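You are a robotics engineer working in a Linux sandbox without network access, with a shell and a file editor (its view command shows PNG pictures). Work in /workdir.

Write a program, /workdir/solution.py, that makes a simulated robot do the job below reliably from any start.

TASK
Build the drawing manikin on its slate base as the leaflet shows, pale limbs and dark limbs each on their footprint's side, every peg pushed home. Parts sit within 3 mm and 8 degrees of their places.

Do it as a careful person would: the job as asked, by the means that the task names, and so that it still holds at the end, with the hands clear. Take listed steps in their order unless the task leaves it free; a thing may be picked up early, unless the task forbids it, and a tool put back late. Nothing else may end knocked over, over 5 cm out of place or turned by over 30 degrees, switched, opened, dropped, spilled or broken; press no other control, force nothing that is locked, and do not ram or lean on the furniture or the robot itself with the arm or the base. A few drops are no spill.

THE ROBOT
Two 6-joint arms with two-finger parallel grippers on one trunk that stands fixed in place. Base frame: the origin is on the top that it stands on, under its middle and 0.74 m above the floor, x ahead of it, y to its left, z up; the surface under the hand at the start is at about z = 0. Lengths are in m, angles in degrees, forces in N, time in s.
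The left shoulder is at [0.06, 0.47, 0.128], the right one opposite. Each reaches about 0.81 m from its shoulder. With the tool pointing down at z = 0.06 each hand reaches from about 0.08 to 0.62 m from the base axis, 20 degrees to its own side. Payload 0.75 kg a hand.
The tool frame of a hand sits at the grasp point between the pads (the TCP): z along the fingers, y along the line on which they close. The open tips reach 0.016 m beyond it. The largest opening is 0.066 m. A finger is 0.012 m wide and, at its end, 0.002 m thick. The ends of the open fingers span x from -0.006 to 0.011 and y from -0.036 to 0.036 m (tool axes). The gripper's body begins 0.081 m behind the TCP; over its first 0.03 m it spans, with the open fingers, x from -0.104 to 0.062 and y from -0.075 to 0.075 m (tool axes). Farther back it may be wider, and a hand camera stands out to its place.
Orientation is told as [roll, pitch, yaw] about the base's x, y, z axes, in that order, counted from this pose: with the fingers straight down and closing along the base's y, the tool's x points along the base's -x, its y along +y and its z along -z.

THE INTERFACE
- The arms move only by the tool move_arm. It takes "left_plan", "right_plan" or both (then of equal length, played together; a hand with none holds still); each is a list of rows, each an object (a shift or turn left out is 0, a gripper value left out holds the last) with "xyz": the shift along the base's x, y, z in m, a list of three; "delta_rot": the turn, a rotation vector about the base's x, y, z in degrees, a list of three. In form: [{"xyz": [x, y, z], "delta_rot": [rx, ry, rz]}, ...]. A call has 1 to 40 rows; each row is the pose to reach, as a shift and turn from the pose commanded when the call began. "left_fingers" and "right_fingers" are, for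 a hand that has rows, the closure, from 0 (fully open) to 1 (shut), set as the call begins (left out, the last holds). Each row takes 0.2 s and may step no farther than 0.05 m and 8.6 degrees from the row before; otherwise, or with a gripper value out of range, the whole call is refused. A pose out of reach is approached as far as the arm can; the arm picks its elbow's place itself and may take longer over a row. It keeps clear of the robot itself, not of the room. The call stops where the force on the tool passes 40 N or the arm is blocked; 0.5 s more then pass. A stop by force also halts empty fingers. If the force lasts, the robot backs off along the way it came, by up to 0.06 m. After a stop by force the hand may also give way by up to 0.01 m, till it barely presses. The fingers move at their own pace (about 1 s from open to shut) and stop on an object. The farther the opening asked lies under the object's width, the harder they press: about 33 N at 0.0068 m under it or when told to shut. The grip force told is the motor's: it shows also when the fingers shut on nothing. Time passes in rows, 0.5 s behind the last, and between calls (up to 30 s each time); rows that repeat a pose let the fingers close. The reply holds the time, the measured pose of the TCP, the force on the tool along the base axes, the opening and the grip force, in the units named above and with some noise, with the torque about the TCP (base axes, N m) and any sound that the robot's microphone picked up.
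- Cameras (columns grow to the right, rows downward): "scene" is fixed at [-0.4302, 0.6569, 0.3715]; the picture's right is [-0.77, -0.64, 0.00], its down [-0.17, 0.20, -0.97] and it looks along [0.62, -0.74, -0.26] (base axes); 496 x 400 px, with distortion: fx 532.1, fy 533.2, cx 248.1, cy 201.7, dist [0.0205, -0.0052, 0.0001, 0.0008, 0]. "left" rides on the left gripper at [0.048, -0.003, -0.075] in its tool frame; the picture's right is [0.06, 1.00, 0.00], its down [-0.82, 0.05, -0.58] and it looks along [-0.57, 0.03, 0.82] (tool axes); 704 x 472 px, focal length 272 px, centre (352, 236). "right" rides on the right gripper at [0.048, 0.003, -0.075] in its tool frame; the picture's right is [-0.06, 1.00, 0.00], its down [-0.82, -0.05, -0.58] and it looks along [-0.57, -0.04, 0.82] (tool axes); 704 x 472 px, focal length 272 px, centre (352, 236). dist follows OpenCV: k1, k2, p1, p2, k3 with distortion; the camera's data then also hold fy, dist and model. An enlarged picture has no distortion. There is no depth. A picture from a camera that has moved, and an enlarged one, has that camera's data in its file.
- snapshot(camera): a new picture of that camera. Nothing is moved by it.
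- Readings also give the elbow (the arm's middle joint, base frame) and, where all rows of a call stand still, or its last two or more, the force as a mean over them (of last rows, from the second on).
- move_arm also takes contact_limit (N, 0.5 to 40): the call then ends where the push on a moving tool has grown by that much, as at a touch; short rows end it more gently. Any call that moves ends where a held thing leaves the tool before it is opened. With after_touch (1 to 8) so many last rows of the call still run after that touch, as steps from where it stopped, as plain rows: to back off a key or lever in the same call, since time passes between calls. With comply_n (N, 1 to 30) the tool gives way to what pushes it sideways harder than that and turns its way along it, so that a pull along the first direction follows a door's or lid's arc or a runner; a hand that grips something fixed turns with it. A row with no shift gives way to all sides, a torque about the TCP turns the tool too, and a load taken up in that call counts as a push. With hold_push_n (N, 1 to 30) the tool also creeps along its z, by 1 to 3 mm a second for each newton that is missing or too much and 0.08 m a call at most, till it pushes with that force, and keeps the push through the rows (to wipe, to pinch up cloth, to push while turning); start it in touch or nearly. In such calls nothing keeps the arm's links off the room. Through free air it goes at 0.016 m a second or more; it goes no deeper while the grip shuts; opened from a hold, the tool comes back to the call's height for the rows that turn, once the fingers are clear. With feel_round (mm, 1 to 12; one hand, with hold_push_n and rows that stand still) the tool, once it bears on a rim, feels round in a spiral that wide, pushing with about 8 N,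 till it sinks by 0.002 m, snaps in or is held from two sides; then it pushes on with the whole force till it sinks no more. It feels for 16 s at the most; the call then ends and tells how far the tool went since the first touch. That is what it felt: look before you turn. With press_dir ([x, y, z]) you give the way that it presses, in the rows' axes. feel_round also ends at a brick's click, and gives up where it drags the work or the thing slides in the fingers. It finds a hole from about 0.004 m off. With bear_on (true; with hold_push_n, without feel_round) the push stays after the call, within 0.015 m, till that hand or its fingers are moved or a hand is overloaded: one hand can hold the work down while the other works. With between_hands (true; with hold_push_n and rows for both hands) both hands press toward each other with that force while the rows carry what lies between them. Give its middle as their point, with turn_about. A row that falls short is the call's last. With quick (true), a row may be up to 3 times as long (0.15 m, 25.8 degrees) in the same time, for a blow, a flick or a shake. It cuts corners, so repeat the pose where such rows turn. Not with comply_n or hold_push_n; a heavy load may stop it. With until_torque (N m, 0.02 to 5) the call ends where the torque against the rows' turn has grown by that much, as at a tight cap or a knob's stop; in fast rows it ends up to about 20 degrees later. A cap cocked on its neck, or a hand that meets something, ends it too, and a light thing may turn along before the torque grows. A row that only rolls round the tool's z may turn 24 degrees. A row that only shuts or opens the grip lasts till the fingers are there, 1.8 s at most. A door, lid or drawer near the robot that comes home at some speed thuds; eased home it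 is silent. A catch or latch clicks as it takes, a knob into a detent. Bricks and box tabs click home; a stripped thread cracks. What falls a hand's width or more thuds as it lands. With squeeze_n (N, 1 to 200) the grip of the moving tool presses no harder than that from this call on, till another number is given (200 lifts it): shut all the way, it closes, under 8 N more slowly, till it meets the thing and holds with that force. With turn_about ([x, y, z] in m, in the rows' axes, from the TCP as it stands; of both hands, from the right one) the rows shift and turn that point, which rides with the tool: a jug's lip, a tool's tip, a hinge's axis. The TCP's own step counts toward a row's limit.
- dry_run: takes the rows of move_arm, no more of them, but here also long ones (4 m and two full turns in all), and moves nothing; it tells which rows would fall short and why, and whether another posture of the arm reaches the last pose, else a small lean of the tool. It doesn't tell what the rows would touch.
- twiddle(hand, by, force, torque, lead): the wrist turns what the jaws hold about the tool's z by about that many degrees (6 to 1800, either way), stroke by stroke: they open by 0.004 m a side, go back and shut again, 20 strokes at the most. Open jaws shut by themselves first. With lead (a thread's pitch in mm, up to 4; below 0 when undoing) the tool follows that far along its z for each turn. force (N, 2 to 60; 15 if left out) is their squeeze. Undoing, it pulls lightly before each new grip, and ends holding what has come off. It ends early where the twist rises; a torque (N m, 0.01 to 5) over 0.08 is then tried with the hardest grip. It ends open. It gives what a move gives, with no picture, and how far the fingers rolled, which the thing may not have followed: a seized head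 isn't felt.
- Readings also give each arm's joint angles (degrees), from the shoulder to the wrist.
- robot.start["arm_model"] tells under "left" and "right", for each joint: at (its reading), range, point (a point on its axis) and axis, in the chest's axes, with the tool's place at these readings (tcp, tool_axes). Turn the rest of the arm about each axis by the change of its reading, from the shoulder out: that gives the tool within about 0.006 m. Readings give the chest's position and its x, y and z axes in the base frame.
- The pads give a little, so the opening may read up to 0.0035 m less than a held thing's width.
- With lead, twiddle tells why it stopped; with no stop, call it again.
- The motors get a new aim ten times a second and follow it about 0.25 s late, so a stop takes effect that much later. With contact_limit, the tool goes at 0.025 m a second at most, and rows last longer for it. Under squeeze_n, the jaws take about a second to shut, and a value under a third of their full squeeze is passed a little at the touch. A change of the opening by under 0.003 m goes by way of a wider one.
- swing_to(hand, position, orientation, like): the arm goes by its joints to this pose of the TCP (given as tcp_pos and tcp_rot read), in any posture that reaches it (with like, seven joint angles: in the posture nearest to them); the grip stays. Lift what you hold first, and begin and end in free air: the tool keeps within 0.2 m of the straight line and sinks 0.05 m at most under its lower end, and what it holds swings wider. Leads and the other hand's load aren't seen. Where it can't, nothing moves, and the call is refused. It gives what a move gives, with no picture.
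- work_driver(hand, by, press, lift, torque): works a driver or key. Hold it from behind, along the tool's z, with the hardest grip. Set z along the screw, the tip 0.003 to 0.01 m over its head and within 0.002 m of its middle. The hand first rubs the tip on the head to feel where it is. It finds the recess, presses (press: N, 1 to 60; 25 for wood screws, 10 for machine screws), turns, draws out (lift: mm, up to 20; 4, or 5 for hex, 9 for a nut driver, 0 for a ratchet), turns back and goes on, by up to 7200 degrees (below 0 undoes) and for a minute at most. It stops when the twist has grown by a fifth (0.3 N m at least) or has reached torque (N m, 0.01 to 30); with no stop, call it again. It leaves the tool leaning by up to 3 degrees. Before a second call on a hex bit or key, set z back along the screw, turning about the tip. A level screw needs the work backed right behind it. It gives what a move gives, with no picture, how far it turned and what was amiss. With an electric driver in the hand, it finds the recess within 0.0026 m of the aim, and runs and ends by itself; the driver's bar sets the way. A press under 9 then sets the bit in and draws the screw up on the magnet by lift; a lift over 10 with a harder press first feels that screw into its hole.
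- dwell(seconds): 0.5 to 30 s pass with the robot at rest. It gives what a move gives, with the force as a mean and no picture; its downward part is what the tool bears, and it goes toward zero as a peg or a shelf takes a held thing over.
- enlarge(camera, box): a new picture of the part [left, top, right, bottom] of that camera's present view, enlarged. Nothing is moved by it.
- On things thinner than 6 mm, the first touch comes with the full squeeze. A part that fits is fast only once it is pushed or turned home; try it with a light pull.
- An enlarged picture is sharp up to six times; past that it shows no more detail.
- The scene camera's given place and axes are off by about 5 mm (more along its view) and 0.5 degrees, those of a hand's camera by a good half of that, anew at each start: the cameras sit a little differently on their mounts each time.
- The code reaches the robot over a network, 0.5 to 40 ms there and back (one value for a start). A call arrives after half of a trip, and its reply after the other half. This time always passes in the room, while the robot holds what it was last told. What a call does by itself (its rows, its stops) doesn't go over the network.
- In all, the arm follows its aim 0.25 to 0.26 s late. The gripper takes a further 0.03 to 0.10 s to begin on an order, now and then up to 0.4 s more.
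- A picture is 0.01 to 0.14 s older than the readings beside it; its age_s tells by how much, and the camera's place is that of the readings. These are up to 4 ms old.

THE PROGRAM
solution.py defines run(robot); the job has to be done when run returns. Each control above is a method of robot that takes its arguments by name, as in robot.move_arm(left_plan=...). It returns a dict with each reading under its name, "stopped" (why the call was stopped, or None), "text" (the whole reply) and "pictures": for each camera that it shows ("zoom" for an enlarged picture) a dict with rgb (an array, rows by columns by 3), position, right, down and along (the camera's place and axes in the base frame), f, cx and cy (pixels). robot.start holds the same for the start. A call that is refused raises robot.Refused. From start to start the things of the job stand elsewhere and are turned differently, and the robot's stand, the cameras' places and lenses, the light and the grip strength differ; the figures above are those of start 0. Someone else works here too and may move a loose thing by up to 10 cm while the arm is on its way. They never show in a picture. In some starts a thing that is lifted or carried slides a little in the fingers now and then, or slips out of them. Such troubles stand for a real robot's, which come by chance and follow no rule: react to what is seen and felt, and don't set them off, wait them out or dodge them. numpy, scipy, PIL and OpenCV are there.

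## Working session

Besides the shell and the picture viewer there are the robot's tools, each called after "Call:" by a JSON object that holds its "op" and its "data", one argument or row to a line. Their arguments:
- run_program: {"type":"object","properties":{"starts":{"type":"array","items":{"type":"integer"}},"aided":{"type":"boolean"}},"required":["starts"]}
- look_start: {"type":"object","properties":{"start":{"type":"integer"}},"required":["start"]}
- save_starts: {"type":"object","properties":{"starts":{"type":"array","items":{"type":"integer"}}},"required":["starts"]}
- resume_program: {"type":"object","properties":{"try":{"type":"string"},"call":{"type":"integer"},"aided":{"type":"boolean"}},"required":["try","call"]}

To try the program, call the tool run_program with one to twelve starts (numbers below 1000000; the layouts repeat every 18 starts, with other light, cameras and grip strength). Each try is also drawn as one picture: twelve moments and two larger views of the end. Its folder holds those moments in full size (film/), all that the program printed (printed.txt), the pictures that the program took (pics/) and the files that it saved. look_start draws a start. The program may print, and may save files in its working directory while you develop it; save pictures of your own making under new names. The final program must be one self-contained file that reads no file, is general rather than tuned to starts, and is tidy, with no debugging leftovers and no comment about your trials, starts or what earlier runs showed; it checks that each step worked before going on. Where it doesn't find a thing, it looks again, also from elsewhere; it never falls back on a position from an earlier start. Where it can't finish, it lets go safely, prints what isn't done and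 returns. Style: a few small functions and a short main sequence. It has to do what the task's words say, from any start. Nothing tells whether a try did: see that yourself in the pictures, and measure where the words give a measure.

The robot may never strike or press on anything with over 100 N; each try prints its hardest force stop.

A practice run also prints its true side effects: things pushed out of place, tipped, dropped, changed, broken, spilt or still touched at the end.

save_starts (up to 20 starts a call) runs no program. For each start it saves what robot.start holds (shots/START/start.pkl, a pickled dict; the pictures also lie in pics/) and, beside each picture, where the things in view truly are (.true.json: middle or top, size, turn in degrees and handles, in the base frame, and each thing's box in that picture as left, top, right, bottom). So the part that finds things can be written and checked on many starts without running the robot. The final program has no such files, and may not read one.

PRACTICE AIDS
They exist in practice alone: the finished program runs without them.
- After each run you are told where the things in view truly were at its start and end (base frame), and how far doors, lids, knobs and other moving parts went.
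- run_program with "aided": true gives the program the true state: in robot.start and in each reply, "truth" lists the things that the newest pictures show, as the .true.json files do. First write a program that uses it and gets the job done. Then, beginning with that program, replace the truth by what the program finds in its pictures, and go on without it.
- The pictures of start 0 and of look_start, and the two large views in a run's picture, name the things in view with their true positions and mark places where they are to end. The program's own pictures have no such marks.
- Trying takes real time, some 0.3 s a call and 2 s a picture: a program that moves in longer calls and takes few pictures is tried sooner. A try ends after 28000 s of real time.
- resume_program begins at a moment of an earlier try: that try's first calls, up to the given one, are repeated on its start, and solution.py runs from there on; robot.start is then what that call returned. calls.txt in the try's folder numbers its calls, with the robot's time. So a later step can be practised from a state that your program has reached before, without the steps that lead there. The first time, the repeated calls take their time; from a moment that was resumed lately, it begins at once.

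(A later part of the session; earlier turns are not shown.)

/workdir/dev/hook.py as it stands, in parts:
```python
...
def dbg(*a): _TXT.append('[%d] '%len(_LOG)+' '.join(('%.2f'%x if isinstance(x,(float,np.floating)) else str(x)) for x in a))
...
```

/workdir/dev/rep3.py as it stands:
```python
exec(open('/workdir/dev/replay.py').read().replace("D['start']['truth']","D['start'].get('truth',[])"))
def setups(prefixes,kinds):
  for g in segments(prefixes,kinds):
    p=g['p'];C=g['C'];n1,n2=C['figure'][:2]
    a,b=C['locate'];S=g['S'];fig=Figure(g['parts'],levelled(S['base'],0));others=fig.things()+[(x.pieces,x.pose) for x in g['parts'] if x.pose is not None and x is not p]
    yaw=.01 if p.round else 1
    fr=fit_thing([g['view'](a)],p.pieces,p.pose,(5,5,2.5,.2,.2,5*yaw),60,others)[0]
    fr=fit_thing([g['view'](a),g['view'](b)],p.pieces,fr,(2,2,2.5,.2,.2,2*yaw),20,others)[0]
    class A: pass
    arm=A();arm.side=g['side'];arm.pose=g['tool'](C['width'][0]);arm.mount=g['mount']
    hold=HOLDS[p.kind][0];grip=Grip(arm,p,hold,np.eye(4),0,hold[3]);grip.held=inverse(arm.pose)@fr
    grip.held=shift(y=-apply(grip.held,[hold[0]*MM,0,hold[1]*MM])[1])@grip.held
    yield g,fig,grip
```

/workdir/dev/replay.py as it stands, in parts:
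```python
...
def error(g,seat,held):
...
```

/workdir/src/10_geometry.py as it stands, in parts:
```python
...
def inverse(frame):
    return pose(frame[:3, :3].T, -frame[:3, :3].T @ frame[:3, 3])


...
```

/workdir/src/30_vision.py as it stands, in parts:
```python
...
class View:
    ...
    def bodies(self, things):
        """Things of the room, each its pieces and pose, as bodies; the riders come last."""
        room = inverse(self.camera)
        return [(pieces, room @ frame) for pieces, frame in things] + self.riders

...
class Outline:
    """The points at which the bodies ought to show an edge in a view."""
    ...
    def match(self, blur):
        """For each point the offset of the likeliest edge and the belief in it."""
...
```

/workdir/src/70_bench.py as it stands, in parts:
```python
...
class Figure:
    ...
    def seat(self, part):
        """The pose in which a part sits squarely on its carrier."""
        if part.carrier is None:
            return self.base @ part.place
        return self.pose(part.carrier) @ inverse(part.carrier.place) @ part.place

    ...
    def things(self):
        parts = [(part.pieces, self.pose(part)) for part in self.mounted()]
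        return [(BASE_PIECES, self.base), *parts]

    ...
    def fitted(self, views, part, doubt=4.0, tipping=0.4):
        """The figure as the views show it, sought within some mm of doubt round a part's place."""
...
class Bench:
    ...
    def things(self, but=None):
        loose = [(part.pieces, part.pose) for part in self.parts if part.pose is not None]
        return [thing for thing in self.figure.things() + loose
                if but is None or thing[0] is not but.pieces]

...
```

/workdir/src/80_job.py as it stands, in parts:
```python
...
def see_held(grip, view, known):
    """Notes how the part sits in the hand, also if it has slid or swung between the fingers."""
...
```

```bash
cd /workdir && cp -r src bak/src_044 && cat > dev/q.sh <<'E'
#!/bin/bash
# short digest of a batch
cd /workdir; for r in runs/$1_*; do echo "${r#runs/} miss $(grep -c MISSED $r/dbg.txt) reseat $(grep -c RESEAT $r/dbg.txt) puts $(grep -c '\] put' $r/dbg.txt) headsnap $(awk '/===== /{p=0} /===== head/{p=1} p&&/snap/{n++} END{print n+0}' $r/dbg.txt) $(grep -o 'real.*' $r/dbg.txt)"; done
E
chmod +x dev/q.sh; dev/q.sh 043
```

```text
043_start121 miss 0 reseat 0 puts 1 headsnap 1 real 1828.81 cpu 222.54
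043_start122 miss 0 reseat 0 puts 0 headsnap 1 real 1689.62 cpu 193.37
043_start123 miss 0 reseat 0 puts 1 headsnap 1 real 1916.37 cpu 230.68
043_start124 miss 0 reseat 0 puts 1 headsnap 1 real 1861.36 cpu 216.67
043_start125 miss 0 reseat 0 puts 1 headsnap 1 real 1983.77 cpu 245.07
043_start126 miss 0 reseat 0 puts 0 headsnap 1 real 1721.63 cpu 194.14
043_start127 miss 0 reseat 0 puts 0 headsnap 1 real 1649.09 cpu 186.95
043_start128 miss 0 reseat 0 puts 0 headsnap 1 real 1710.68 cpu 193.34
043_start129 miss 0 reseat 0 puts 0 headsnap 1 real 1662.50 cpu 193.50
043_start130 miss 0 reseat 0 puts 0 headsnap 1 real 1757.30 cpu 194.71
043_start131 miss 0 reseat 0 puts 1 headsnap 1 real 1930.82 cpu 227.88
043_start132 miss 0 reseat 1 puts 1 headsnap 1 real 1820.32 cpu 213.33
```

Call:
{"op": "run_program", "data": {
  "starts": [133,134,135,136,137,138,139,140,141,142,143,144]
}}

```text
start 133: the program ran to its end; ended at 966 s after 680 calls; force stops 0; side effects: none; picture: runs/044_start133/film.png
truly, at the start (base frame, m): manikin base middle [0.169, 0.004, 0.015], turned -108.0 degrees; pale manikin upper arm middle [0.123, 0.245, 0.022], turned 102.0 degrees; pale manikin forearm middle [0.191, 0.183, 0.042], turned -78.0 degrees; pale manikin hand middle [0.069, 0.232, 0.028], turned -78.0 degrees; dark manikin upper arm middle [0.122, -0.222, 0.022], turned -87.0 degrees; dark manikin forearm middle [0.173, -0.146, 0.042], turned -87.0 degrees; dark manikin hand middle [0.067, -0.224, 0.028], turned 93.0 degrees; manikin pelvis middle [0.213, 0.331, 0.039], turned -78.0 degrees; pale manikin foot middle [0.073, 0.164, 0.027], turned -78.0 degrees; pale manikin shin middle [0.193, 0.25, 0.051], turned -78.0 degrees; pale manikin thigh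 middle [0.254, 0.201, 0.053], turned -78.0 degrees; dark manikin foot middle [0.054, -0.157, 0.027], turned -87.0 degrees; dark manikin shin middle [0.192, -0.21, 0.051], turned -87.0 degrees; dark manikin thigh middle [0.238, -0.147, 0.053], turned -87.0 degrees; manikin chest middle [0.231, -0.283, 0.045], turned 3.0 degrees; manikin neck middle [0.055, 0.304, 0.023], turned -78.0 degrees
truly, at the end (base frame, m): manikin base middle [0.169, 0.004, 0.015], turned -108.0 degrees; pale manikin upper arm middle [0.191, 0.07, 0.303], turned 72.0 degrees; pale manikin forearm middle [0.2, 0.097, 0.338], turned -81.0 degrees; pale manikin hand middle [0.199, 0.095, 0.38], turned -107.0 degrees; dark manikin upper arm middle [0.148, -0.061, 0.303], turned -108.0 degrees; dark manikin forearm middle [0.139, -0.089, 0.338], turned -117.0 degrees; dark manikin hand middle [0.14, -0.087, 0.38], turned 72.0 degrees; manikin pelvis middle [0.169, 0.004, 0.231], turned -108.0 degrees; pale manikin foot middle [0.165, 0.023, 0.04], turned -108.0 degrees; pale manikin shin middle [0.174, 0.02, 0.09], turned -95.0 degrees; pale manikin thigh middle [0.174, 0.02, 0.167], turned -89.0 degrees; dark manikin foot middle [0.154, -0.009, 0.04], turned -108.0 degrees; dark manikin shin middle [0.164, -0.012, 0.09], turned -80.0 degrees; dark manikin thigh middle [0.164, -0.012, 0.167], turned -52.0 degrees; manikin chest middle [0.169, 0.004, 0.287], turned -108.0 degrees; manikin neck middle [0.169, 0.004, 0.327], turned -152.0 degrees
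the dark foot is not where it was

start 134: the program ran to its end; ended at 910 s after 656 calls; force stops 0; side effects: none; picture: runs/044_start134/film.png
truly, at the start (base frame, m): manikin base middle [0.176, 0.009, 0.015], turned -107.0 degrees; pale manikin upper arm middle [0.11, 0.235, 0.022], turned 96.0 degrees; pale manikin forearm middle [0.172, 0.167, 0.042], turned -84.0 degrees; pale manikin hand middle [0.056, 0.228, 0.028], turned -84.0 degrees; dark manikin upper arm middle [0.131, -0.204, 0.022], turned -95.0 degrees; dark manikin forearm middle [0.192, -0.135, 0.042], turned -95.0 degrees; dark manikin hand middle [0.076, -0.198, 0.028], turned 85.0 degrees; manikin pelvis middle [0.208, 0.311, 0.039], turned -84.0 degrees; pale manikin foot middle [0.053, 0.16, 0.027], turned -84.0 degrees; pale manikin shin middle [0.181, 0.233, 0.051], turned -84.0 degrees; pale manikin thigh middle [0.237, 0.178, 0.053], turned -84.0 degrees; dark manikin foot middle [0.072, -0.13, 0.027], turned -95.0 degrees; dark manikin shin middle [0.201, -0.201, 0.051], turned -95.0 degrees; dark manikin thigh middle [0.256, -0.145, 0.053], turned -95.0 degrees; manikin chest middle [0.23, -0.279, 0.045], turned -5.0 degrees; manikin neck middle [0.048, 0.3, 0.023], turned -84.0 degrees
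truly, at the end (base frame, m): manikin base middle [0.176, 0.009, 0.015], turned -107.0 degrees; pale manikin upper arm middle [0.196, 0.075, 0.303], turned 73.0 degrees; pale manikin forearm middle [0.204, 0.103, 0.338], turned -80.0 degrees; pale manikin hand middle [0.203, 0.101, 0.38], turned -105.0 degrees; dark manikin upper arm middle [0.156, -0.057, 0.303], turned -107.0 degrees; dark manikin forearm middle [0.148, -0.084, 0.338], turned -121.0 degrees; dark manikin hand middle [0.148, -0.082, 0.38], turned 72.0 degrees; manikin pelvis middle [0.176, 0.009, 0.231], turned -107.0 degrees; pale manikin foot middle [0.171, 0.029, 0.04], turned -107.0 degrees; pale manikin shin middle [0.181, 0.026, 0.09], turned -92.0 degrees; pale manikin thigh middle [0.181, 0.025, 0.167], turned -91.0 degrees; dark manikin foot middle [0.161, -0.004, 0.04], turned -107.0 degrees; dark manikin shin middle [0.171, -0.007, 0.09], turned -81.0 degrees; dark manikin thigh middle [0.171, -0.007, 0.167], turned -85.0 degrees; manikin chest middle [0.176, 0.009, 0.287], turned -107.0 degrees; manikin neck middle [0.176, 0.009, 0.327], turned 21.0 degrees

start 135: the program ran to its end; ended at 915 s after 637 calls; force stops 0; side effects: none; picture: runs/044_start135/film.png
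truly, at the start (base frame, m): manikin base middle [0.154, 0.066, 0.015], turned -99.0 degrees; pale manikin upper arm middle [0.116, 0.267, 0.022], turned 90.0 degrees; pale manikin forearm middle [0.171, 0.193, 0.042], turned -90.0 degrees; pale manikin hand middle [0.061, 0.265, 0.028], turned -90.0 degrees; dark manikin upper arm middle [0.107, -0.186, 0.022], turned -93.0 degrees; dark manikin forearm middle [0.166, -0.116, 0.042], turned -93.0 degrees; dark manikin hand middle [0.052, -0.181, 0.028], turned 87.0 degrees; manikin pelvis middle [0.221, 0.333, 0.039], turned -90.0 degrees; pale manikin foot middle [0.051, 0.198, 0.027], turned -90.0 degrees; pale manikin shin middle [0.186, 0.258, 0.051], turned -90.0 degrees; pale manikin thigh middle [0.236, 0.198, 0.053], turned -90.0 degrees; dark manikin foot middle [0.045, -0.114, 0.027], turned -93.0 degrees; dark manikin shin middle [0.177, -0.181, 0.051], turned -93.0 degrees; dark manikin thigh middle [0.23, -0.124, 0.053], turned -93.0 degrees; manikin chest middle [0.208, -0.258, 0.045], turned -3.0 degrees; manikin neck middle [0.061, 0.338, 0.023], turned -90.0 degrees
truly, at the end (base frame, m): manikin base middle [0.154, 0.066, 0.015], turned -99.0 degrees; pale manikin upper arm middle [0.165, 0.134, 0.303], turned 81.0 degrees; pale manikin forearm middle [0.169, 0.163, 0.338], turned -15.0 degrees; pale manikin hand middle [0.169, 0.16, 0.38], turned -99.0 degrees; dark manikin upper arm middle [0.144, -0.002, 0.303], turned -99.0 degrees; dark manikin forearm middle [0.139, -0.031, 0.338], turned -100.0 degrees; dark manikin hand middle [0.139, -0.028, 0.38], turned 80.0 degrees; manikin pelvis middle [0.154, 0.066, 0.231], turned -99.0 degrees; pale manikin foot middle [0.147, 0.084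, 0.04], turned -100.0 degrees; pale manikin shin middle [0.157, 0.083, 0.09], turned -102.0 degrees; pale manikin thigh middle [0.157, 0.083, 0.167], turned -118.0 degrees; dark manikin foot middle [0.142, 0.051, 0.04], turned -99.0 degrees; dark manikin shin middle [0.151, 0.049, 0.09], turned -82.0 degrees; dark manikin thigh middle [0.151, 0.049, 0.167], turned -86.0 degrees; manikin chest middle [0.154, 0.066, 0.287], turned -99.0 degrees; manikin neck middle [0.154, 0.066, 0.327], turned 76.0 degrees

start 136: the program ran to its end; ended at 907 s after 652 calls; force stops 0; side effects: none; picture: runs/044_start136/film.png
truly, at the start (base frame, m): manikin base middle [0.162, -0.059, 0.015], turned -102.0 degrees; pale manikin upper arm middle [0.137, 0.212, 0.022], turned 81.0 degrees; pale manikin forearm middle [0.18, 0.131, 0.042], turned -99.0 degrees; pale manikin hand middle [0.083, 0.219, 0.028], turned -99.0 degrees; dark manikin upper arm middle [0.128, -0.281, 0.022], turned -95.0 degrees; dark manikin forearm middle [0.189, -0.212, 0.042], turned -95.0 degrees; dark manikin hand middle [0.073, -0.274, 0.028], turned 85.0 degrees; manikin pelvis middle [0.251, 0.261, 0.039], turned -99.0 degrees; pale manikin foot middle [0.062, 0.155, 0.027], turned -99.0 degrees; pale manikin shin middle [0.205, 0.193, 0.051], turned -99.0 degrees; pale manikin thigh middle [0.245, 0.125, 0.053], turned -99.0 degrees; dark manikin foot middle [0.069, -0.207, 0.027], turned -95.0 degrees; dark manikin shin middle [0.198, -0.278, 0.051], turned -95.0 degrees; dark manikin thigh middle [0.253, -0.223, 0.053], turned -95.0 degrees; manikin chest middle [0.227, -0.356, 0.045], turned -5.0 degrees; manikin neck middle [0.094, 0.291, 0.023], turned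 -99.0 degrees
truly, at the end (base frame, m): manikin base middle [0.162, -0.059, 0.015], turned -102.0 degrees; pale manikin upper arm middle [0.176, 0.008, 0.303], turned 78.0 degrees; pale manikin forearm middle [0.182, 0.036, 0.338], turned -92.0 degrees; pale manikin hand middle [0.182, 0.034, 0.38], turned -101.0 degrees; dark manikin upper arm middle [0.148, -0.127, 0.303], turned -102.0 degrees; dark manikin forearm middle [0.143, -0.155, 0.338], turned -44.0 degrees; dark manikin hand middle [0.143, -0.153, 0.38], turned 78.0 degrees; manikin pelvis middle [0.162, -0.06, 0.231], turned -101.0 degrees; pale manikin foot middle [0.156, -0.041, 0.04], turned -102.0 degrees; pale manikin shin middle [0.166, -0.043, 0.09], turned -102.0 degrees; pale manikin thigh middle [0.166, -0.043, 0.167], turned -119.0 degrees; dark manikin foot middle [0.149, -0.074, 0.04], turned -102.0 degrees; dark manikin shin middle [0.159, -0.076, 0.09], turned -81.0 degrees; dark manikin thigh middle [0.159, -0.076, 0.167], turned -89.0 degrees; manikin chest middle [0.162, -0.06, 0.287], turned -102.0 degrees; manikin neck middle [0.162, -0.06, 0.327], turned 28.0 degrees

start 137: the program ran to its end; ended at 954 s after 677 calls; force stops 0; side effects: none; picture: runs/044_start137/film.png
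truly, at the start (base frame, m): manikin base middle [0.157, 0.011, 0.015], turned -72.0 degrees; pale manikin forearm middle [0.19, 0.15, 0.042], turned -95.0 degrees; pale manikin hand middle [0.086, 0.231, 0.028], turned -95.0 degrees; dark manikin upper arm middle [0.116, -0.239, 0.022], turned -99.0 degrees; dark manikin forearm middle [0.182, -0.175, 0.042], turned -99.0 degrees; dark manikin hand middle [0.062, -0.228, 0.028], turned 81.0 degrees; manikin pelvis middle [0.251, 0.285, 0.039], turned -95.0 degrees; pale manikin foot middle [0.07, 0.165, 0.027], turned -95.0 degrees; pale manikin shin middle [0.21, 0.213, 0.051], turned -95.0 degrees; pale manikin thigh middle [0.255, 0.149, 0.053], turned -95.0 degrees; dark manikin foot middle [0.063, -0.161, 0.027], turned -99.0 degrees; dark manikin shin middle [0.186, -0.241, 0.051], turned -99.0 degrees; dark manikin thigh middle [0.245, -0.19, 0.053], turned -99.0 degrees; manikin chest middle [0.209, -0.321, 0.045], turned -9.0 degrees; manikin neck middle [0.092, 0.303, 0.023], turned -95.0 degrees; manikin head middle [0.05, -0.3, 0.031], turned -99.0 degrees
truly, at the end (base frame, m): manikin base middle [0.157, 0.011, 0.015], turned -72.0 degrees; pale manikin upper arm middle [0.136, 0.076, 0.303], turned 108.0 degrees; pale manikin forearm middle [0.127, 0.104, 0.338], turned -137.0 degrees; pale manikin hand middle [0.128, 0.101, 0.38], turned -72.0 degrees; dark manikin upper arm middle [0.179, -0.055, 0.303], turned -72.0 degrees; dark manikin forearm middle [0.188, -0.082, 0.338], turned -105.0 degrees; dark manikin hand middle [0.187, -0.08, 0.38], turned 108.0 degrees; manikin pelvis middle [0.158, 0.011, 0.231], turned -72.0 degrees; pale manikin foot middle [0.143, 0.024, 0.04], turned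 -72.0 degrees; pale manikin shin middle [0.152, 0.027, 0.09], turned -100.0 degrees; pale manikin thigh middle [0.152, 0.027, 0.167], turned -115.0 degrees; dark manikin foot middle [0.153, -0.008, 0.04], turned -72.0 degrees; dark manikin shin middle [0.163, -0.005, 0.09], turned -55.0 degrees; dark manikin thigh middle [0.163, -0.005, 0.167], turned -62.0 degrees; manikin chest middle [0.158, 0.011, 0.287], turned -72.0 degrees; manikin neck middle [0.157, 0.011, 0.327], turned 7.0 degrees

start 138: the program ran to its end; ended at 1127 s after 862 calls; force stops 0; side effects: none; picture: runs/044_start138/film.png
truly, at the start (base frame, m): manikin base middle [0.21, -0.058, 0.015], turned -75.0 degrees; pale manikin upper arm middle [0.104, 0.188, 0.022], turned 99.0 degrees; pale manikin forearm middle [0.17, 0.124, 0.042], turned -81.0 degrees; pale manikin hand middle [0.05, 0.178, 0.028], turned -81.0 degrees; dark manikin upper arm middle [0.132, -0.281, 0.022], turned -91.0 degrees; dark manikin forearm middle [0.189, -0.208, 0.042], turned -91.0 degrees; dark manikin hand middle [0.077, -0.278, 0.028], turned 89.0 degrees; manikin pelvis middle [0.197, 0.27, 0.039], turned -81.0 degrees; pale manikin foot middle [0.05, 0.11, 0.027], turned -81.0 degrees; pale manikin shin middle [0.174, 0.19, 0.051], turned -81.0 degrees; pale manikin thigh middle [0.233, 0.139, 0.053], turned -81.0 degrees; dark manikin foot middle [0.069, -0.211, 0.027], turned -91.0 degrees; dark manikin shin middle [0.202, -0.274, 0.051], turned -91.0 degrees; dark manikin thigh middle [0.254, -0.215, 0.053], turned -91.0 degrees; manikin chest middle [0.235, -0.35, 0.045], turned -1.0 degrees; manikin neck middle [0.038, 0.25, 0.023], turned -81.0 degrees
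truly, at the end (base frame, m): manikin base middle [0.21, -0.058, 0.015], turned -75.0 degrees; pale manikin upper arm middle [0.193, 0.008, 0.303], turned 105.0 degrees; pale manikin forearm middle [0.186, 0.036, 0.338], turned -75.0 degrees; pale manikin hand middle [0.186, 0.035, 0.38], turned -75.0 degrees; dark manikin upper arm middle [0.228, -0.125, 0.303], turned -75.0 degrees; dark manikin forearm middle [0.235, -0.153, 0.338], turned -75.0 degrees; dark manikin hand middle [0.235, -0.151, 0.38], turned 102.0 degrees; manikin pelvis middle [0.21, -0.058, 0.231], turned -76.0 degrees; pale manikin foot middle [0.196, -0.044, 0.04], turned -76.0 degrees; pale manikin shin middle [0.206, -0.041, 0.09], turned -91.0 degrees; pale manikin thigh middle [0.206, -0.041, 0.167], turned -89.0 degrees; dark manikin foot middle [0.205, -0.077, 0.04], turned -76.0 degrees; dark manikin shin middle [0.214, -0.074, 0.09], turned -39.0 degrees; dark manikin thigh middle [0.215, -0.074, 0.167], turned -18.0 degrees; manikin chest middle [0.21, -0.058, 0.287], turned -75.0 degrees; manikin neck middle [0.21, -0.058, 0.327], turned -171.0 degrees
the right hand falls short
the right hand falls short

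start 139: the program ran to its end; ended at 1017 s after 705 calls; force stops 0; side effects: none; picture: runs/044_start139/film.png
truly, at the start (base frame, m): manikin base middle [0.158, -0.014, 0.015], turned -71.0 degrees; pale manikin upper arm middle [0.141, 0.25, 0.022], turned 91.0 degrees; pale manikin forearm middle [0.197, 0.177, 0.042], turned -89.0 degrees; pale manikin hand middle [0.086, 0.247, 0.028], turned -89.0 degrees; dark manikin upper arm middle [0.093, -0.253, 0.022], turned -85.0 degrees; dark manikin forearm middle [0.141, -0.175, 0.042], turned -85.0 degrees; dark manikin hand middle [0.038, -0.256, 0.028], turned 95.0 degrees; manikin pelvis middle [0.245, 0.317, 0.039], turned -89.0 degrees; pale manikin foot middle [0.077, 0.18, 0.027], turned -89.0 degrees; pale manikin shin middle [0.211, 0.242, 0.051], turned -89.0 degrees; pale manikin thigh middle [0.262, 0.182, 0.053], turned -89.0 degrees; dark manikin foot middle [0.022, -0.19, 0.027], turned -85.0 degrees; dark manikin shin middle [0.162, -0.239, 0.051], turned -85.0 degrees; dark manikin thigh middle [0.206, -0.175, 0.053], turned -85.0 degrees; manikin chest middle [0.203, -0.31, 0.045], turned 5.0 degrees; manikin neck middle [0.085, 0.32, 0.023], turned -89.0 degrees
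truly, at the end (base frame, m): manikin base middle [0.158, -0.014, 0.015], turned -71.0 degrees; pale manikin upper arm middle [0.135, 0.051, 0.303], turned 109.0 degrees; pale manikin forearm middle [0.126, 0.078, 0.338], turned -98.0 degrees; pale manikin hand middle [0.127, 0.076, 0.38], turned -72.0 degrees; dark manikin upper arm middle [0.18, -0.079, 0.303], turned -71.0 degrees; dark manikin forearm middle [0.19, -0.107, 0.338], turned -94.0 degrees; dark manikin hand middle [0.189, -0.104, 0.38], turned 108.0 degrees; manikin pelvis middle [0.158, -0.014, 0.231], turned -71.0 degrees; pale manikin foot middle [0.143, -0.001, 0.04], turned -71.0 degrees; pale manikin shin middle [0.152, 0.002, 0.09], turned -103.0 degrees; pale manikin thigh middle [0.152, 0.002, 0.167], turned -118.0 degrees; dark manikin foot middle [0.154, -0.033, 0.04], turned -71.0 degrees; dark manikin shin middle [0.163, -0.03, 0.09], turned -44.0 degrees; dark manikin thigh middle [0.163, -0.03, 0.167], turned -20.0 degrees; manikin chest middle [0.158, -0.014, 0.287], turned -71.0 degrees; manikin neck middle [0.158, -0.014, 0.327], turned 9.0 degrees
the chest is not where it was

start 140: the program ran to its end; ended at 1301 s after 882 calls; force stops 0; side effects: none; picture: runs/044_start140/film.png
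truly, at the start (base frame, m): manikin base middle [0.167, 0.006, 0.015], turned -64.0 degrees; pale manikin upper arm middle [0.109, 0.226, 0.022], turned 87.0 degrees; pale manikin forearm middle [0.161, 0.149, 0.042], turned -93.0 degrees; pale manikin hand middle [0.054, 0.226, 0.028], turned -93.0 degrees; dark manikin upper arm middle [0.104, -0.237, 0.022], turned -77.0 degrees; dark manikin hand middle [0.05, -0.247, 0.028], turned 103.0 degrees; manikin pelvis middle [0.217, 0.287, 0.039], turned -93.0 degrees; pale manikin foot middle [0.041, 0.16, 0.027], turned -93.0 degrees; pale manikin shin middle [0.179, 0.214, 0.051], turned -93.0 degrees; pale manikin thigh middle [0.226, 0.151, 0.053], turned -93.0 degrees; dark manikin foot middle [0.025, -0.184, 0.027], turned -77.0 degrees; dark manikin thigh middle [0.206, -0.143, 0.053], turned -77.0 degrees; manikin chest middle [0.221, -0.278, 0.045], turned 13.0 degrees; manikin neck middle [0.057, 0.299, 0.023], turned -93.0 degrees; manikin head middle [0.066, -0.318, 0.031], turned -77.0 degrees; manikin leaflet middle [0.455, -0.001, 0.133], turned -79.0 degrees
truly, at the end (base frame, m): manikin base middle [0.168, 0.006, 0.015], turned -64.0 degrees; pale manikin upper arm middle [0.137, 0.067, 0.303], turned 116.0 degrees; pale manikin forearm middle [0.125, 0.093, 0.338], turned -72.0 degrees; pale manikin hand middle [0.126, 0.091, 0.38], turned -63.0 degrees; dark manikin upper arm middle [0.198, -0.056, 0.303], turned -64.0 degrees; dark manikin forearm middle [0.211, -0.082, 0.338], turned -79.0 degrees; dark manikin hand middle [0.21, -0.08, 0.38], turned 112.0 degrees; manikin pelvis middle [0.168, 0.005, 0.231], turned -64.0 degrees; pale manikin foot middle [0.151, 0.016, 0.04], turned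 -63.0 degrees; pale manikin shin middle [0.16, 0.021, 0.09], turned -102.0 degrees; pale manikin thigh middle [0.16, 0.021, 0.167], turned -102.0 degrees; dark manikin foot middle [0.166, -0.014, 0.04], turned -64.0 degrees; dark manikin shin middle [0.175, -0.01, 0.09], turned -32.0 degrees; dark manikin thigh middle [0.175, -0.01, 0.167], turned -41.0 degrees; manikin chest middle [0.168, 0.005, 0.287], turned -64.0 degrees; manikin neck middle [0.168, 0.005, 0.327], turned 2.0 degrees
the dark foot is not where it was
the pale hand has come off
the pale hand does not show in the hand

start 141: the program ran to its end; ended at 974 s after 727 calls; force stops 0; side effects: none; picture: runs/044_start141/film.png
truly, at the start (base frame, m): manikin base middle [0.214, -0.057, 0.015], turned -52.0 degrees; pale manikin upper arm middle [0.099, 0.215, 0.022], turned 85.0 degrees; pale manikin forearm middle [0.148, 0.137, 0.042], turned -95.0 degrees; pale manikin hand middle [0.044, 0.218, 0.028], turned -95.0 degrees; dark manikin upper arm middle [0.121, -0.275, 0.022], turned -90.0 degrees; dark manikin hand middle [0.066, -0.273, 0.028], turned 90.0 degrees; manikin pelvis middle [0.209, 0.272, 0.039], turned -95.0 degrees; pale manikin foot middle [0.028, 0.152, 0.027], turned -95.0 degrees; pale manikin shin middle [0.168, 0.2, 0.051], turned -95.0 degrees; pale manikin thigh middle [0.213, 0.136, 0.053], turned -95.0 degrees; dark manikin foot middle [0.056, -0.206, 0.027], turned -90.0 degrees; dark manikin shin middle [0.191, -0.266, 0.051], turned -90.0 degrees; dark manikin thigh middle [0.241, -0.206, 0.053], turned -90.0 degrees; manikin chest middle [0.226, -0.341, 0.045], turned 0.0 degrees; manikin neck middle [0.05, 0.29, 0.023], turned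 -95.0 degrees; manikin head middle [0.066, -0.346, 0.031], turned -90.0 degrees
truly, at the end (base frame, m): manikin base middle [0.214, -0.057, 0.015], turned -52.0 degrees; pale manikin upper arm middle [0.172, -0.003, 0.303], turned 128.0 degrees; pale manikin forearm middle [0.154, 0.02, 0.338], turned -87.0 degrees; pale manikin hand middle [0.156, 0.018, 0.38], turned -51.0 degrees; dark manikin upper arm middle [0.257, -0.111, 0.303], turned -52.0 degrees; dark manikin forearm middle [0.275, -0.134, 0.338], turned -111.0 degrees; dark manikin hand middle [0.273, -0.132, 0.38], turned 126.0 degrees; manikin pelvis middle [0.214, -0.057, 0.231], turned -52.0 degrees; pale manikin foot middle [0.196, -0.05, 0.04], turned -52.0 degrees; pale manikin shin middle [0.204, -0.043, 0.09], turned -87.0 degrees; pale manikin thigh middle [0.204, -0.043, 0.167], turned -75.0 degrees; dark manikin foot middle [0.217, -0.076, 0.04], turned -52.0 degrees; dark manikin shin middle [0.225, -0.07, 0.09], turned -16.0 degrees; dark manikin thigh middle [0.225, -0.07, 0.167], turned 2.0 degrees; manikin chest middle [0.214, -0.057, 0.287], turned -52.0 degrees; manikin neck middle [0.214, -0.057, 0.327], turned 33.0 degrees

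start 142: the program ran to its end; ended at 1310 s after 1201 calls; force stops 0; side effects: none; picture: runs/044_start142/film.png
truly, at the start (base frame, m): manikin base middle [0.162, -0.041, 0.015], turned -64.0 degrees; pale manikin upper arm middle [0.138, 0.168, 0.022], turned 91.0 degrees; pale manikin forearm middle [0.194, 0.095, 0.042], turned -89.0 degrees; pale manikin hand middle [0.083, 0.166, 0.028], turned -89.0 degrees; dark manikin upper arm middle [0.113, -0.269, 0.022], turned -85.0 degrees; dark manikin forearm middle [0.162, -0.191, 0.042], turned -85.0 degrees; dark manikin hand middle [0.058, -0.272, 0.028], turned 95.0 degrees; manikin pelvis middle [0.242, 0.236, 0.039], turned -89.0 degrees; pale manikin foot middle [0.074, 0.098, 0.027], turned -89.0 degrees; pale manikin shin middle [0.208, 0.16, 0.051], turned -89.0 degrees; pale manikin thigh middle [0.259, 0.101, 0.053], turned -89.0 degrees; dark manikin foot middle [0.042, -0.206, 0.027], turned -85.0 degrees; dark manikin shin middle [0.182, -0.255, 0.051], turned -85.0 degrees; dark manikin thigh middle [0.227, -0.191, 0.053], turned -85.0 degrees; manikin chest middle [0.223, -0.326, 0.045], turned 5.0 degrees; manikin neck middle [0.082, 0.238, 0.023], turned -89.0 degrees
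truly, at the end (base frame, m): manikin base middle [0.162, -0.041, 0.015], turned -64.0 degrees; pale manikin upper arm middle [0.132, 0.021, 0.303], turned 116.0 degrees; pale manikin forearm middle [0.119, 0.047, 0.338], turned -124.0 degrees; pale manikin hand middle [0.12, 0.045, 0.38], turned -63.0 degrees; dark manikin upper arm middle [0.192, -0.103, 0.303], turned -64.0 degrees; dark manikin forearm middle [0.205, -0.129, 0.338], turned -65.0 degrees; dark manikin hand middle [0.204, -0.127, 0.38], turned 111.0 degrees; manikin pelvis middle [0.162, -0.041, 0.231], turned -64.0 degrees; pale manikin foot middle [0.146, -0.03, 0.04], turned -65.0 degrees; pale manikin shin middle [0.155, -0.025, 0.09], turned -104.0 degrees; pale manikin thigh middle [0.155, -0.025, 0.167], turned -93.0 degrees; dark manikin foot middle [0.161, -0.06, 0.04], turned -64.0 degrees; dark manikin shin middle [0.17, -0.056, 0.09], turned -26.0 degrees; dark manikin thigh middle [0.169, -0.056, 0.167], turned -15.0 degrees; manikin chest middle [0.162, -0.041, 0.287], turned -64.0 degrees; manikin neck middle [0.162, -0.041, 0.327], turned 17.0 degrees
the right hand falls short
the right hand falls short
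the right hand falls short
the pale hand does not show in the hand

start 143: the program ran to its end; ended at 904 s after 643 calls; force stops 0; side effects: none; picture: runs/044_start143/film.png
truly, at the start (base frame, m): manikin base middle [0.167, 0.028, 0.015], turned -88.0 degrees; pale manikin upper arm middle [0.103, 0.271, 0.022], turned 100.0 degrees; pale manikin forearm middle [0.17, 0.208, 0.042], turned -80.0 degrees; pale manikin hand middle [0.049, 0.26, 0.028], turned -80.0 degrees; dark manikin upper arm middle [0.1, -0.173, 0.022], turned -88.0 degrees; dark manikin forearm middle [0.153, -0.098, 0.042], turned -88.0 degrees; dark manikin hand middle [0.045, -0.173, 0.028], turned 92.0 degrees; manikin pelvis middle [0.195, 0.355, 0.039], turned -80.0 degrees; pale manikin foot middle [0.051, 0.192, 0.027], turned -80.0 degrees; pale manikin shin middle [0.174, 0.275, 0.051], turned -80.0 degrees; pale manikin thigh middle [0.234, 0.224, 0.053], turned -80.0 degrees; dark manikin foot middle [0.033, -0.106, 0.027], turned -88.0 degrees; dark manikin shin middle [0.17, -0.162, 0.051], turned -88.0 degrees; dark manikin thigh middle [0.218, -0.101, 0.053], turned -88.0 degrees; manikin chest middle [0.207, -0.236, 0.045], turned 2.0 degrees; manikin neck middle [0.037, 0.332, 0.023], turned -80.0 degrees
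truly, at the end (base frame, m): manikin base middle [0.167, 0.028, 0.015], turned -88.0 degrees; pale manikin upper arm middle [0.165, 0.097, 0.303], turned 92.0 degrees; pale manikin forearm middle [0.164, 0.125, 0.338], turned -66.0 degrees; pale manikin hand middle [0.164, 0.124, 0.38], turned -88.0 degrees; dark manikin upper arm middle [0.17, -0.041, 0.303], turned -88.0 degrees; dark manikin forearm middle [0.171, -0.07, 0.338], turned -60.0 degrees; dark manikin hand middle [0.171, -0.068, 0.38], turned 90.0 degrees; manikin pelvis middle [0.167, 0.028, 0.231], turned -88.0 degrees; pale manikin foot middle [0.156, 0.044, 0.04], turned -88.0 degrees; pale manikin shin middle [0.166, 0.045, 0.09], turned -98.0 degrees; pale manikin thigh middle [0.167, 0.045, 0.167], turned -86.0 degrees; dark manikin foot middle [0.158, 0.01, 0.04], turned -89.0 degrees; dark manikin shin middle [0.168, 0.011, 0.09], turned -65.0 degrees; dark manikin thigh middle [0.168, 0.011, 0.167], turned -73.0 degrees; manikin chest middle [0.167, 0.028, 0.287], turned -88.0 degrees; manikin neck middle [0.167, 0.028, 0.327], turned 179.0 degrees

start 144: the program ran to its end; ended at 930 s after 680 calls; force stops 0; side effects: none; picture: runs/044_start144/film.png
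truly, at the start (base frame, m): manikin base middle [0.185, -0.041, 0.015], turned -71.0 degrees; pale manikin upper arm middle [0.122, 0.189, 0.022], turned 100.0 degrees; pale manikin forearm middle [0.188, 0.126, 0.042], turned -80.0 degrees; pale manikin hand middle [0.068, 0.178, 0.028], turned -80.0 degrees; dark manikin upper arm middle [0.096, -0.269, 0.022], turned -91.0 degrees; dark manikin forearm middle [0.152, -0.196, 0.042], turned -91.0 degrees; manikin pelvis middle [0.214, 0.272, 0.039], turned -80.0 degrees; pale manikin foot middle [0.069, 0.11, 0.027], turned -80.0 degrees; pale manikin shin middle [0.192, 0.192, 0.051], turned -80.0 degrees; pale manikin thigh middle [0.251, 0.141, 0.053], turned -80.0 degrees; dark manikin foot middle [0.032, -0.199, 0.027], turned -91.0 degrees; dark manikin shin middle [0.166, -0.261, 0.051], turned -91.0 degrees; dark manikin thigh middle [0.217, -0.201, 0.053], turned -91.0 degrees; manikin chest middle [0.2, -0.336, 0.045], turned -1.0 degrees; manikin neck middle [0.055, 0.25, 0.023], turned -80.0 degrees; manikin head middle [0.04, -0.339, 0.031], turned -91.0 degrees
truly, at the end (base frame, m): manikin base middle [0.185, -0.041, 0.015], turned -71.0 degrees; pale manikin upper arm middle [0.163, 0.024, 0.303], turned 109.0 degrees; pale manikin forearm middle [0.154, 0.052, 0.338], turned -47.0 degrees; pale manikin hand middle [0.154, 0.049, 0.38], turned -72.0 degrees; dark manikin upper arm middle [0.208, -0.106, 0.303], turned -71.0 degrees; dark manikin forearm middle [0.217, -0.134, 0.338], turned -87.0 degrees; dark manikin hand middle [0.216, -0.132, 0.38], turned 108.0 degrees; manikin pelvis middle [0.185, -0.041, 0.231], turned -71.0 degrees; pale manikin foot middle [0.17, -0.028, 0.04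], turned -71.0 degrees; pale manikin shin middle [0.18, -0.025, 0.09], turned -87.0 degrees; pale manikin thigh middle [0.18, -0.025, 0.167], turned -84.0 degrees; dark manikin foot middle [0.181, -0.06, 0.04], turned -72.0 degrees; dark manikin shin middle [0.191, -0.057, 0.09], turned -47.0 degrees; dark manikin thigh middle [0.191, -0.057, 0.167], turned -58.0 degrees; manikin chest middle [0.185, -0.041, 0.287], turned -71.0 degrees; manikin neck middle [0.185, -0.041, 0.327], turned -168.0 degrees
```

```bash
cd /workdir; dev/q.sh 044; awk '/===== pale hand/{p=1} /===== dark hand/{p=0} p' runs/044_start140/dbg.txt | grep -v "route\|costs" | cut -c1-125 | awk '/\] down/{d++; if(d>14) next} 1' | head -70
```

```text
044_start133 miss 0 reseat 0 puts 0 headsnap 1 real 1455.43 cpu 190.27
044_start134 miss 0 reseat 0 puts 0 headsnap 1 real 1405.99 cpu 181.49
044_start135 miss 0 reseat 0 puts 0 headsnap 1 real 1459.50 cpu 189.32
044_start136 miss 0 reseat 0 puts 0 headsnap 1 real 1411.18 cpu 171.35
044_start137 miss 0 reseat 2 puts 0 headsnap 1 real 1471.27 cpu 186.95
044_start138 miss 0 reseat 0 puts 2 headsnap 1 real 1616.32 cpu 213.93
044_start139 miss 0 reseat 0 puts 1 headsnap 1 real 1526.22 cpu 204.89
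044_start140 miss 0 reseat 2 puts 3 headsnap 1 real 1899.83 cpu 267.06
044_start141 miss 0 reseat 0 puts 1 headsnap 1 real 1436.86 cpu 176.87
044_start142 miss 0 reseat 0 puts 3 headsnap 1 real 1892.75 cpu 254.47
044_start143 miss 0 reseat 0 puts 0 headsnap 1 real 1399.39 cpu 175.71
044_start144 miss 0 reseat 1 puts 0 headsnap 1 real 1437.09 cpu 178.20
[594] ===== pale hand 594
[596] grip left 25.00 [-94.3  -22.74 156.72   2.92  21.09  -4.87] [-87.2   -5.62  69.01  10.43  92.73 -21.26]
[599] locate [ 2.81 -4.62 -1.64  0.04 -0.08 -0.03] 0.84 0.98 
[602] locate [-0.91 -0.72 -0.32 -0.01 -0.02 -0.76] 0.81 0.98 
[604] grasp err [-0.01  0.74  0.47  0.05  0.16  0.01]
[605] width 12.20 13.00
[609] held [-0.53 -0.06 -0.14 -0.01 -0.57  0.  ] 0.86
[609] figure [ 1.87  0.87 -0.28 -0.79 -0.38  0.52] 0.79 pp(0.0,0.0,0.0,0.2) pu(0.0,-0.0,0.7,0.1) du(-0.0,-0.1,0.1,-0.3) pf(-0
[611] held [ 5.29  0.14  1.66  1.68  3.25 -1.52] 0.76
[611] figure [-0.07  0.35  0.1   0.03 -0.07 -0.07] 0.82 pp(0.0,0.1,0.1,0.1) pu(-0.0,-0.0,0.7,0.1) du(-0.0,-0.1,0.1,-0.0) pf(-
[612] down [-1.3  -0.2  12.75 -0.08  0.28 -0.13] 0.00 [0.5, -10.8, 10.6] 
[613] down [-0.36 -0.49 11.01 -0.09  0.1  -0.1 ] 0.00 [-1.0, -11.6, 10.5] 
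[614] down [ 0.84  1.05  8.54 -0.09 -0.1   0.25] 0.00 [0.2, -11.8, 11.2] 
[615] down [-0.86  0.47  4.9   0.18  0.05  0.08] 0.00 [-0.2, -3.5, 8.0] 
[616] sunk 0.77 4.90 0.86 
[617] down [-1.49  0.4   4.18 -0.39 -0.37 -0.41] 0.00 [-0.7, 1.5, 2.7] 
[618] down [-1.44 -0.13  2.12 -0.01 -0.01 -0.12] 0.00 [-1.6, 3.3, 1.8] 
[619] down [ 0.02  0.85  1.66 -0.22 -0.03  0.26] 0.00 [-0.2, -9.5, 11.3] 
[620] down [ 0.07 -0.02  0.41 -0.17  0.05 -0.25] 0.65 [-1.4, -0.4, 7.1] 
[622] sunk 0.85 -1.92 0.66 
[623] NOTE move_arm {'heard': 'thud'}
[629] check [-1.64 -1.92 -0.17  0.15 -1.14  1.43] 0.75 0.01  pp(0.0,0.2,0.1,0.8) pu(0.1,0.0,1.0,-0.2) du(0.1,-0.2,0.2,0.2) pf
[629] TROUBLE the pale hand has come off
[633] check [-0.41 -1.23 -0.76  0.35 -0.84  0.42] 0.71 0.82  pp(0.0,0.1,0.0,0.6) pu(0.2,-0.1,0.6,-0.2) du(-0.0,-0.1,0.7,0.3) 
[633] ===== pale hand 633
[641] fallen pale hand 0.85 97.63 
[647] examined pale hand 0.82 97.82 
[658] grip left 102.00 [-64.63  14.09 112.57  -4.92  55.19 -81.82] [-107.13   22.92   77.26   98.37  126.91   86.21]
[660] locate [-0.88  0.82  0.19 -0.44 -1.51 -0.66] 0.83 0.97 
[663] locate [-0.44 -0.56  0.12  0.78 -0.11 -0.02] 0.76 0.94 
[666] grasp err [-0.44 -0.71  0.57 -0.04 -0.15 -0.25]
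[667] width 25.70 26.50
[668] put left 97.82 [-82.57   0.94 130.88   2.78  51.96  15.32] [ 98.26 183.5   17.94]
[672] down [-0.18 -1.57 13.57  0.05 -0.04  0.4 ] 0.00 [0.0, -0.5, 4.9] 
[673] down [-0.4  -1.04 12.16 -0.18 -0.11 -0.08] 0.00 [0.1, -9.4, -2.4] 
[674] down [-0.13 -0.32 10.43 -0.37  0.14 -0.25] 0.00 [-0.1, -0.9, 5.7] 
[675] down [-0.19 -1.1   9.19  0.03 -0.05 -0.16] 0.00 [-1.1, 7.6, -0.7] 
[676] down [-0.39 -1.23  8.2  -0.06 -0.06  0.05] 0.00 [0.1, -2.7, 2.3] 
[677] down [-0.21  0.02  7.25 -0.04  0.15  0.07] 0.00 [-1.2, -2.1, 3.9] 
[690] examined pale hand 0.86 98.03 
[695] grip left 66.00 [-63.33 -12.11 155.76 -62.71  23.85 -87.31] [-105.11   26.19   45.34   74.8   130.88  -85.83]
[697] locate [-2.2   2.94 -2.09  0.3   1.24 -0.22] 0.81 0.97 
[700] locate [-0.87 -1.89  2.19 -1.    0.12  0.07] 0.75 0.98 
[707] grasp err [ 0.77 -1.55  2.14 -0.44 -0.41 -0.46]
[708] width 26.00 26.50
[709] put left 8.17 [-120.45   26.71  111.33   42.12   86.87 -147.33] [ 38.76 159.34   9.86]
[730] examined pale hand 0.84 0.07 
[732] grip left 25.00 [-99.76  -7.64 143.33  24.27  22.73 -42.85] [-87.09  -5.18  68.65  10.56  92.98 -20.74]
[734] locate [ 0.82  0.87 -0.19  0.    0.01 -0.05] 0.83 0.97 
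[737] locate [-1.35 -0.53 -0.26 -0.02  0.1  -0.72] 0.80 0.96 
[739] grasp err [-0.2  -0.07 -0.4  -0.07 -0.03  0.07]
[740] width 12.20 13.00
[744] held [-0.39  0.01 -0.22  0.13  0.05 -0.04] 0.84
[744] figure [-0.68 -1.41  0.03 -0.75 -0.56  0.74] 0.84 pp(0.0,0.0,0.1,0.2) pu(0.0,-0.1,0.7,0.1) du(-0.0,-0.1,0.1,-0.1) pf(-0
[746] held [ 0.01 -0.07  0.02 -0.03  0.    0.02] 0.38
[746] TROUBLE the pale hand does not show in the hand
[748] put left 0.00 [-70.31  -5.73 141.62  33.18  27.62 -64.05] [212.74 198.05   9.  ]
[774] examined pale hand 0.90 0.16 
[778] check [-0.4  -1.15 -0.76  0.27 -0.86  0.5 ] 0.77 0.82  pp(0.0,0.0,0.0,0.6) pu(0.2,-0.1,0.6,-0.1) du(-0.1,-0.1,0.7,0.3) 
[778] ===== pale hand 778
[780] grip left 25.00 [-69.93  -5.43 141.24  33.39  27.89 -64.62] [-87.14  -5.21  68.74  10.58  92.95 -20.89]
[782] locate [ 0.15 -0.06  0.19 -0.01  0.08 -0.2 ] 0.83 0.97 
[785] locate [-0.49 -1.09 -0.4  -0.03  0.03 -0.17] 0.78 0.96 
[788] grasp err [ 0.19  0.12  0.61 -0.06 -0.04  0.37]
[789] width 12.20 13.00
[793] held [-0.46  0.02 -0.22  0.23 -0.04 -0.06] 0.87
[793] figure [-0.38 -1.76 -0.21 -0.79 -0.55  0.73] 0.84 pp(0.0,-0.0,0.1,0.3) pu(0.0,-0.1,0.8,0.2) du(-0.0,-0.1,0.2,-0.2) pf(-
[795] held [-0.14  0.25 -0.12  0.88 -0.06 -0.47] 0.71
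[795] figure [ 0.21 -0.24  0.28  0.03  0.02 -0.02] 0.85 pp(0.0,0.0,0.1,0.2) pu(-0.0,-0.1,0.8,0.1) du(-0.0,-0.1,0.2,0.1) pf(-0
[802] sunk 0.02 6.58 0.87 
```

```bash
cd /workdir && export OMP_NUM_THREADS=1; grep -B3 "pale hand does not" runs/044_start142/dbg.txt | cut -c1-100;  python3 dev/ov.py runs/044_start140 3 0.7 609 611 p611 744 746 p746
```

```text
[1039] held [ 0.03 -0.15  0.07  0.16 -0.88  0.08] 0.77
[1039] figure [ 0.88  0.88 -0.6  -0.82 -0.44  0.23] 0.84 pp(0.0,0.0,0.1,0.2) pu(-0.0,0.0,0.8,-0.0) d
[1041] held [ 0.    0.01  0.    0.01 -0.   -0.01] 0.23
[1041] TROUBLE the pale hand does not show in the hand
```

View /tmp/a.png

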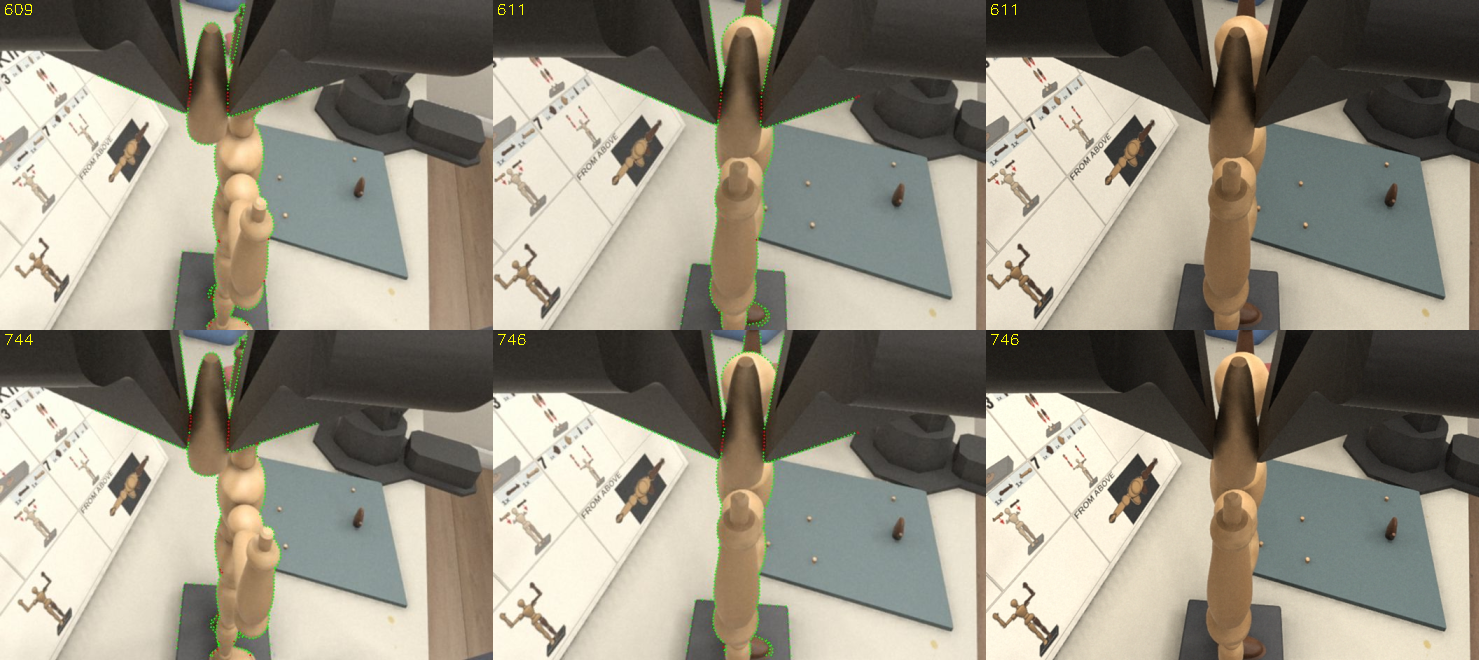

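```bash
cd /workdir && export OMP_NUM_THREADS=1; cat > /tmp/t.py <<'E'
exec(open('/workdir/dev/rep3.py').read())
for g,fig,grip in setups(sys.argv[1],sys.argv[2].split(',')):
    p=g['p'];arm=grip.arm;v1,v2=[g['view'](n) for n in g['C']['figure'][:2]]
    try:
        arm.pose=v1.tool;v1.riders.append((p.pieces,inverse(arm.mount)@grip.held));f1=fig.fitted([v1],p);see_held(grip,v1,f1.things());h1=grip.held
        arm.pose=v2.tool;v2.riders.append((p.pieces,inverse(arm.mount)@grip.held));f2=f1.fitted([v1,v2],p)
        T=[]
        for v,f in ((v1,f1),(v2,f2)):
            b=v.bodies(f.things());o=Outline(v,b);w=o.weight*(o.body==len(b)-1);T+=[w@o.match(1.2)[1],w.sum()]
        try: see_held(grip,v2,f2.things())
        except Trouble: pass
    except Trouble: continue
    print(json.dumps([g['r'][-12:],p.name,T,error(g,f2.seat(p),h1).tolist(),error(g,f2.seat(p),grip.held).tolist()]),flush=True)
E
ls -d runs/039* runs/037* | tr '\n' ' '; (timeout 560 python3 /tmp/t.py 039,037 "hand,forearm,upper arm,head" > /tmp/r1.txt 2>/tmp/e1.txt &) ; timeout 560 python3 /tmp/t.py 039,037 "foot,shin,thigh,pelvis,chest,neck" > /tmp/r2.txt 2>/tmp/e2.txt; wc -l /tmp/r[12].txt; tail -3 /tmp/e1.txt
```

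```text
runs/037_start12 runs/037_start14 runs/037_start16 runs/037_start17 runs/037_start2 runs/037_start7 runs/039_start54 runs/039_start59 runs/039_start61 runs/039_start66 runs/039_start67 runs/039_start68 runs/039_start69 runs/039_start70 0 /tmp/r1.txt
0 /tmp/r2.txt
0 total
```

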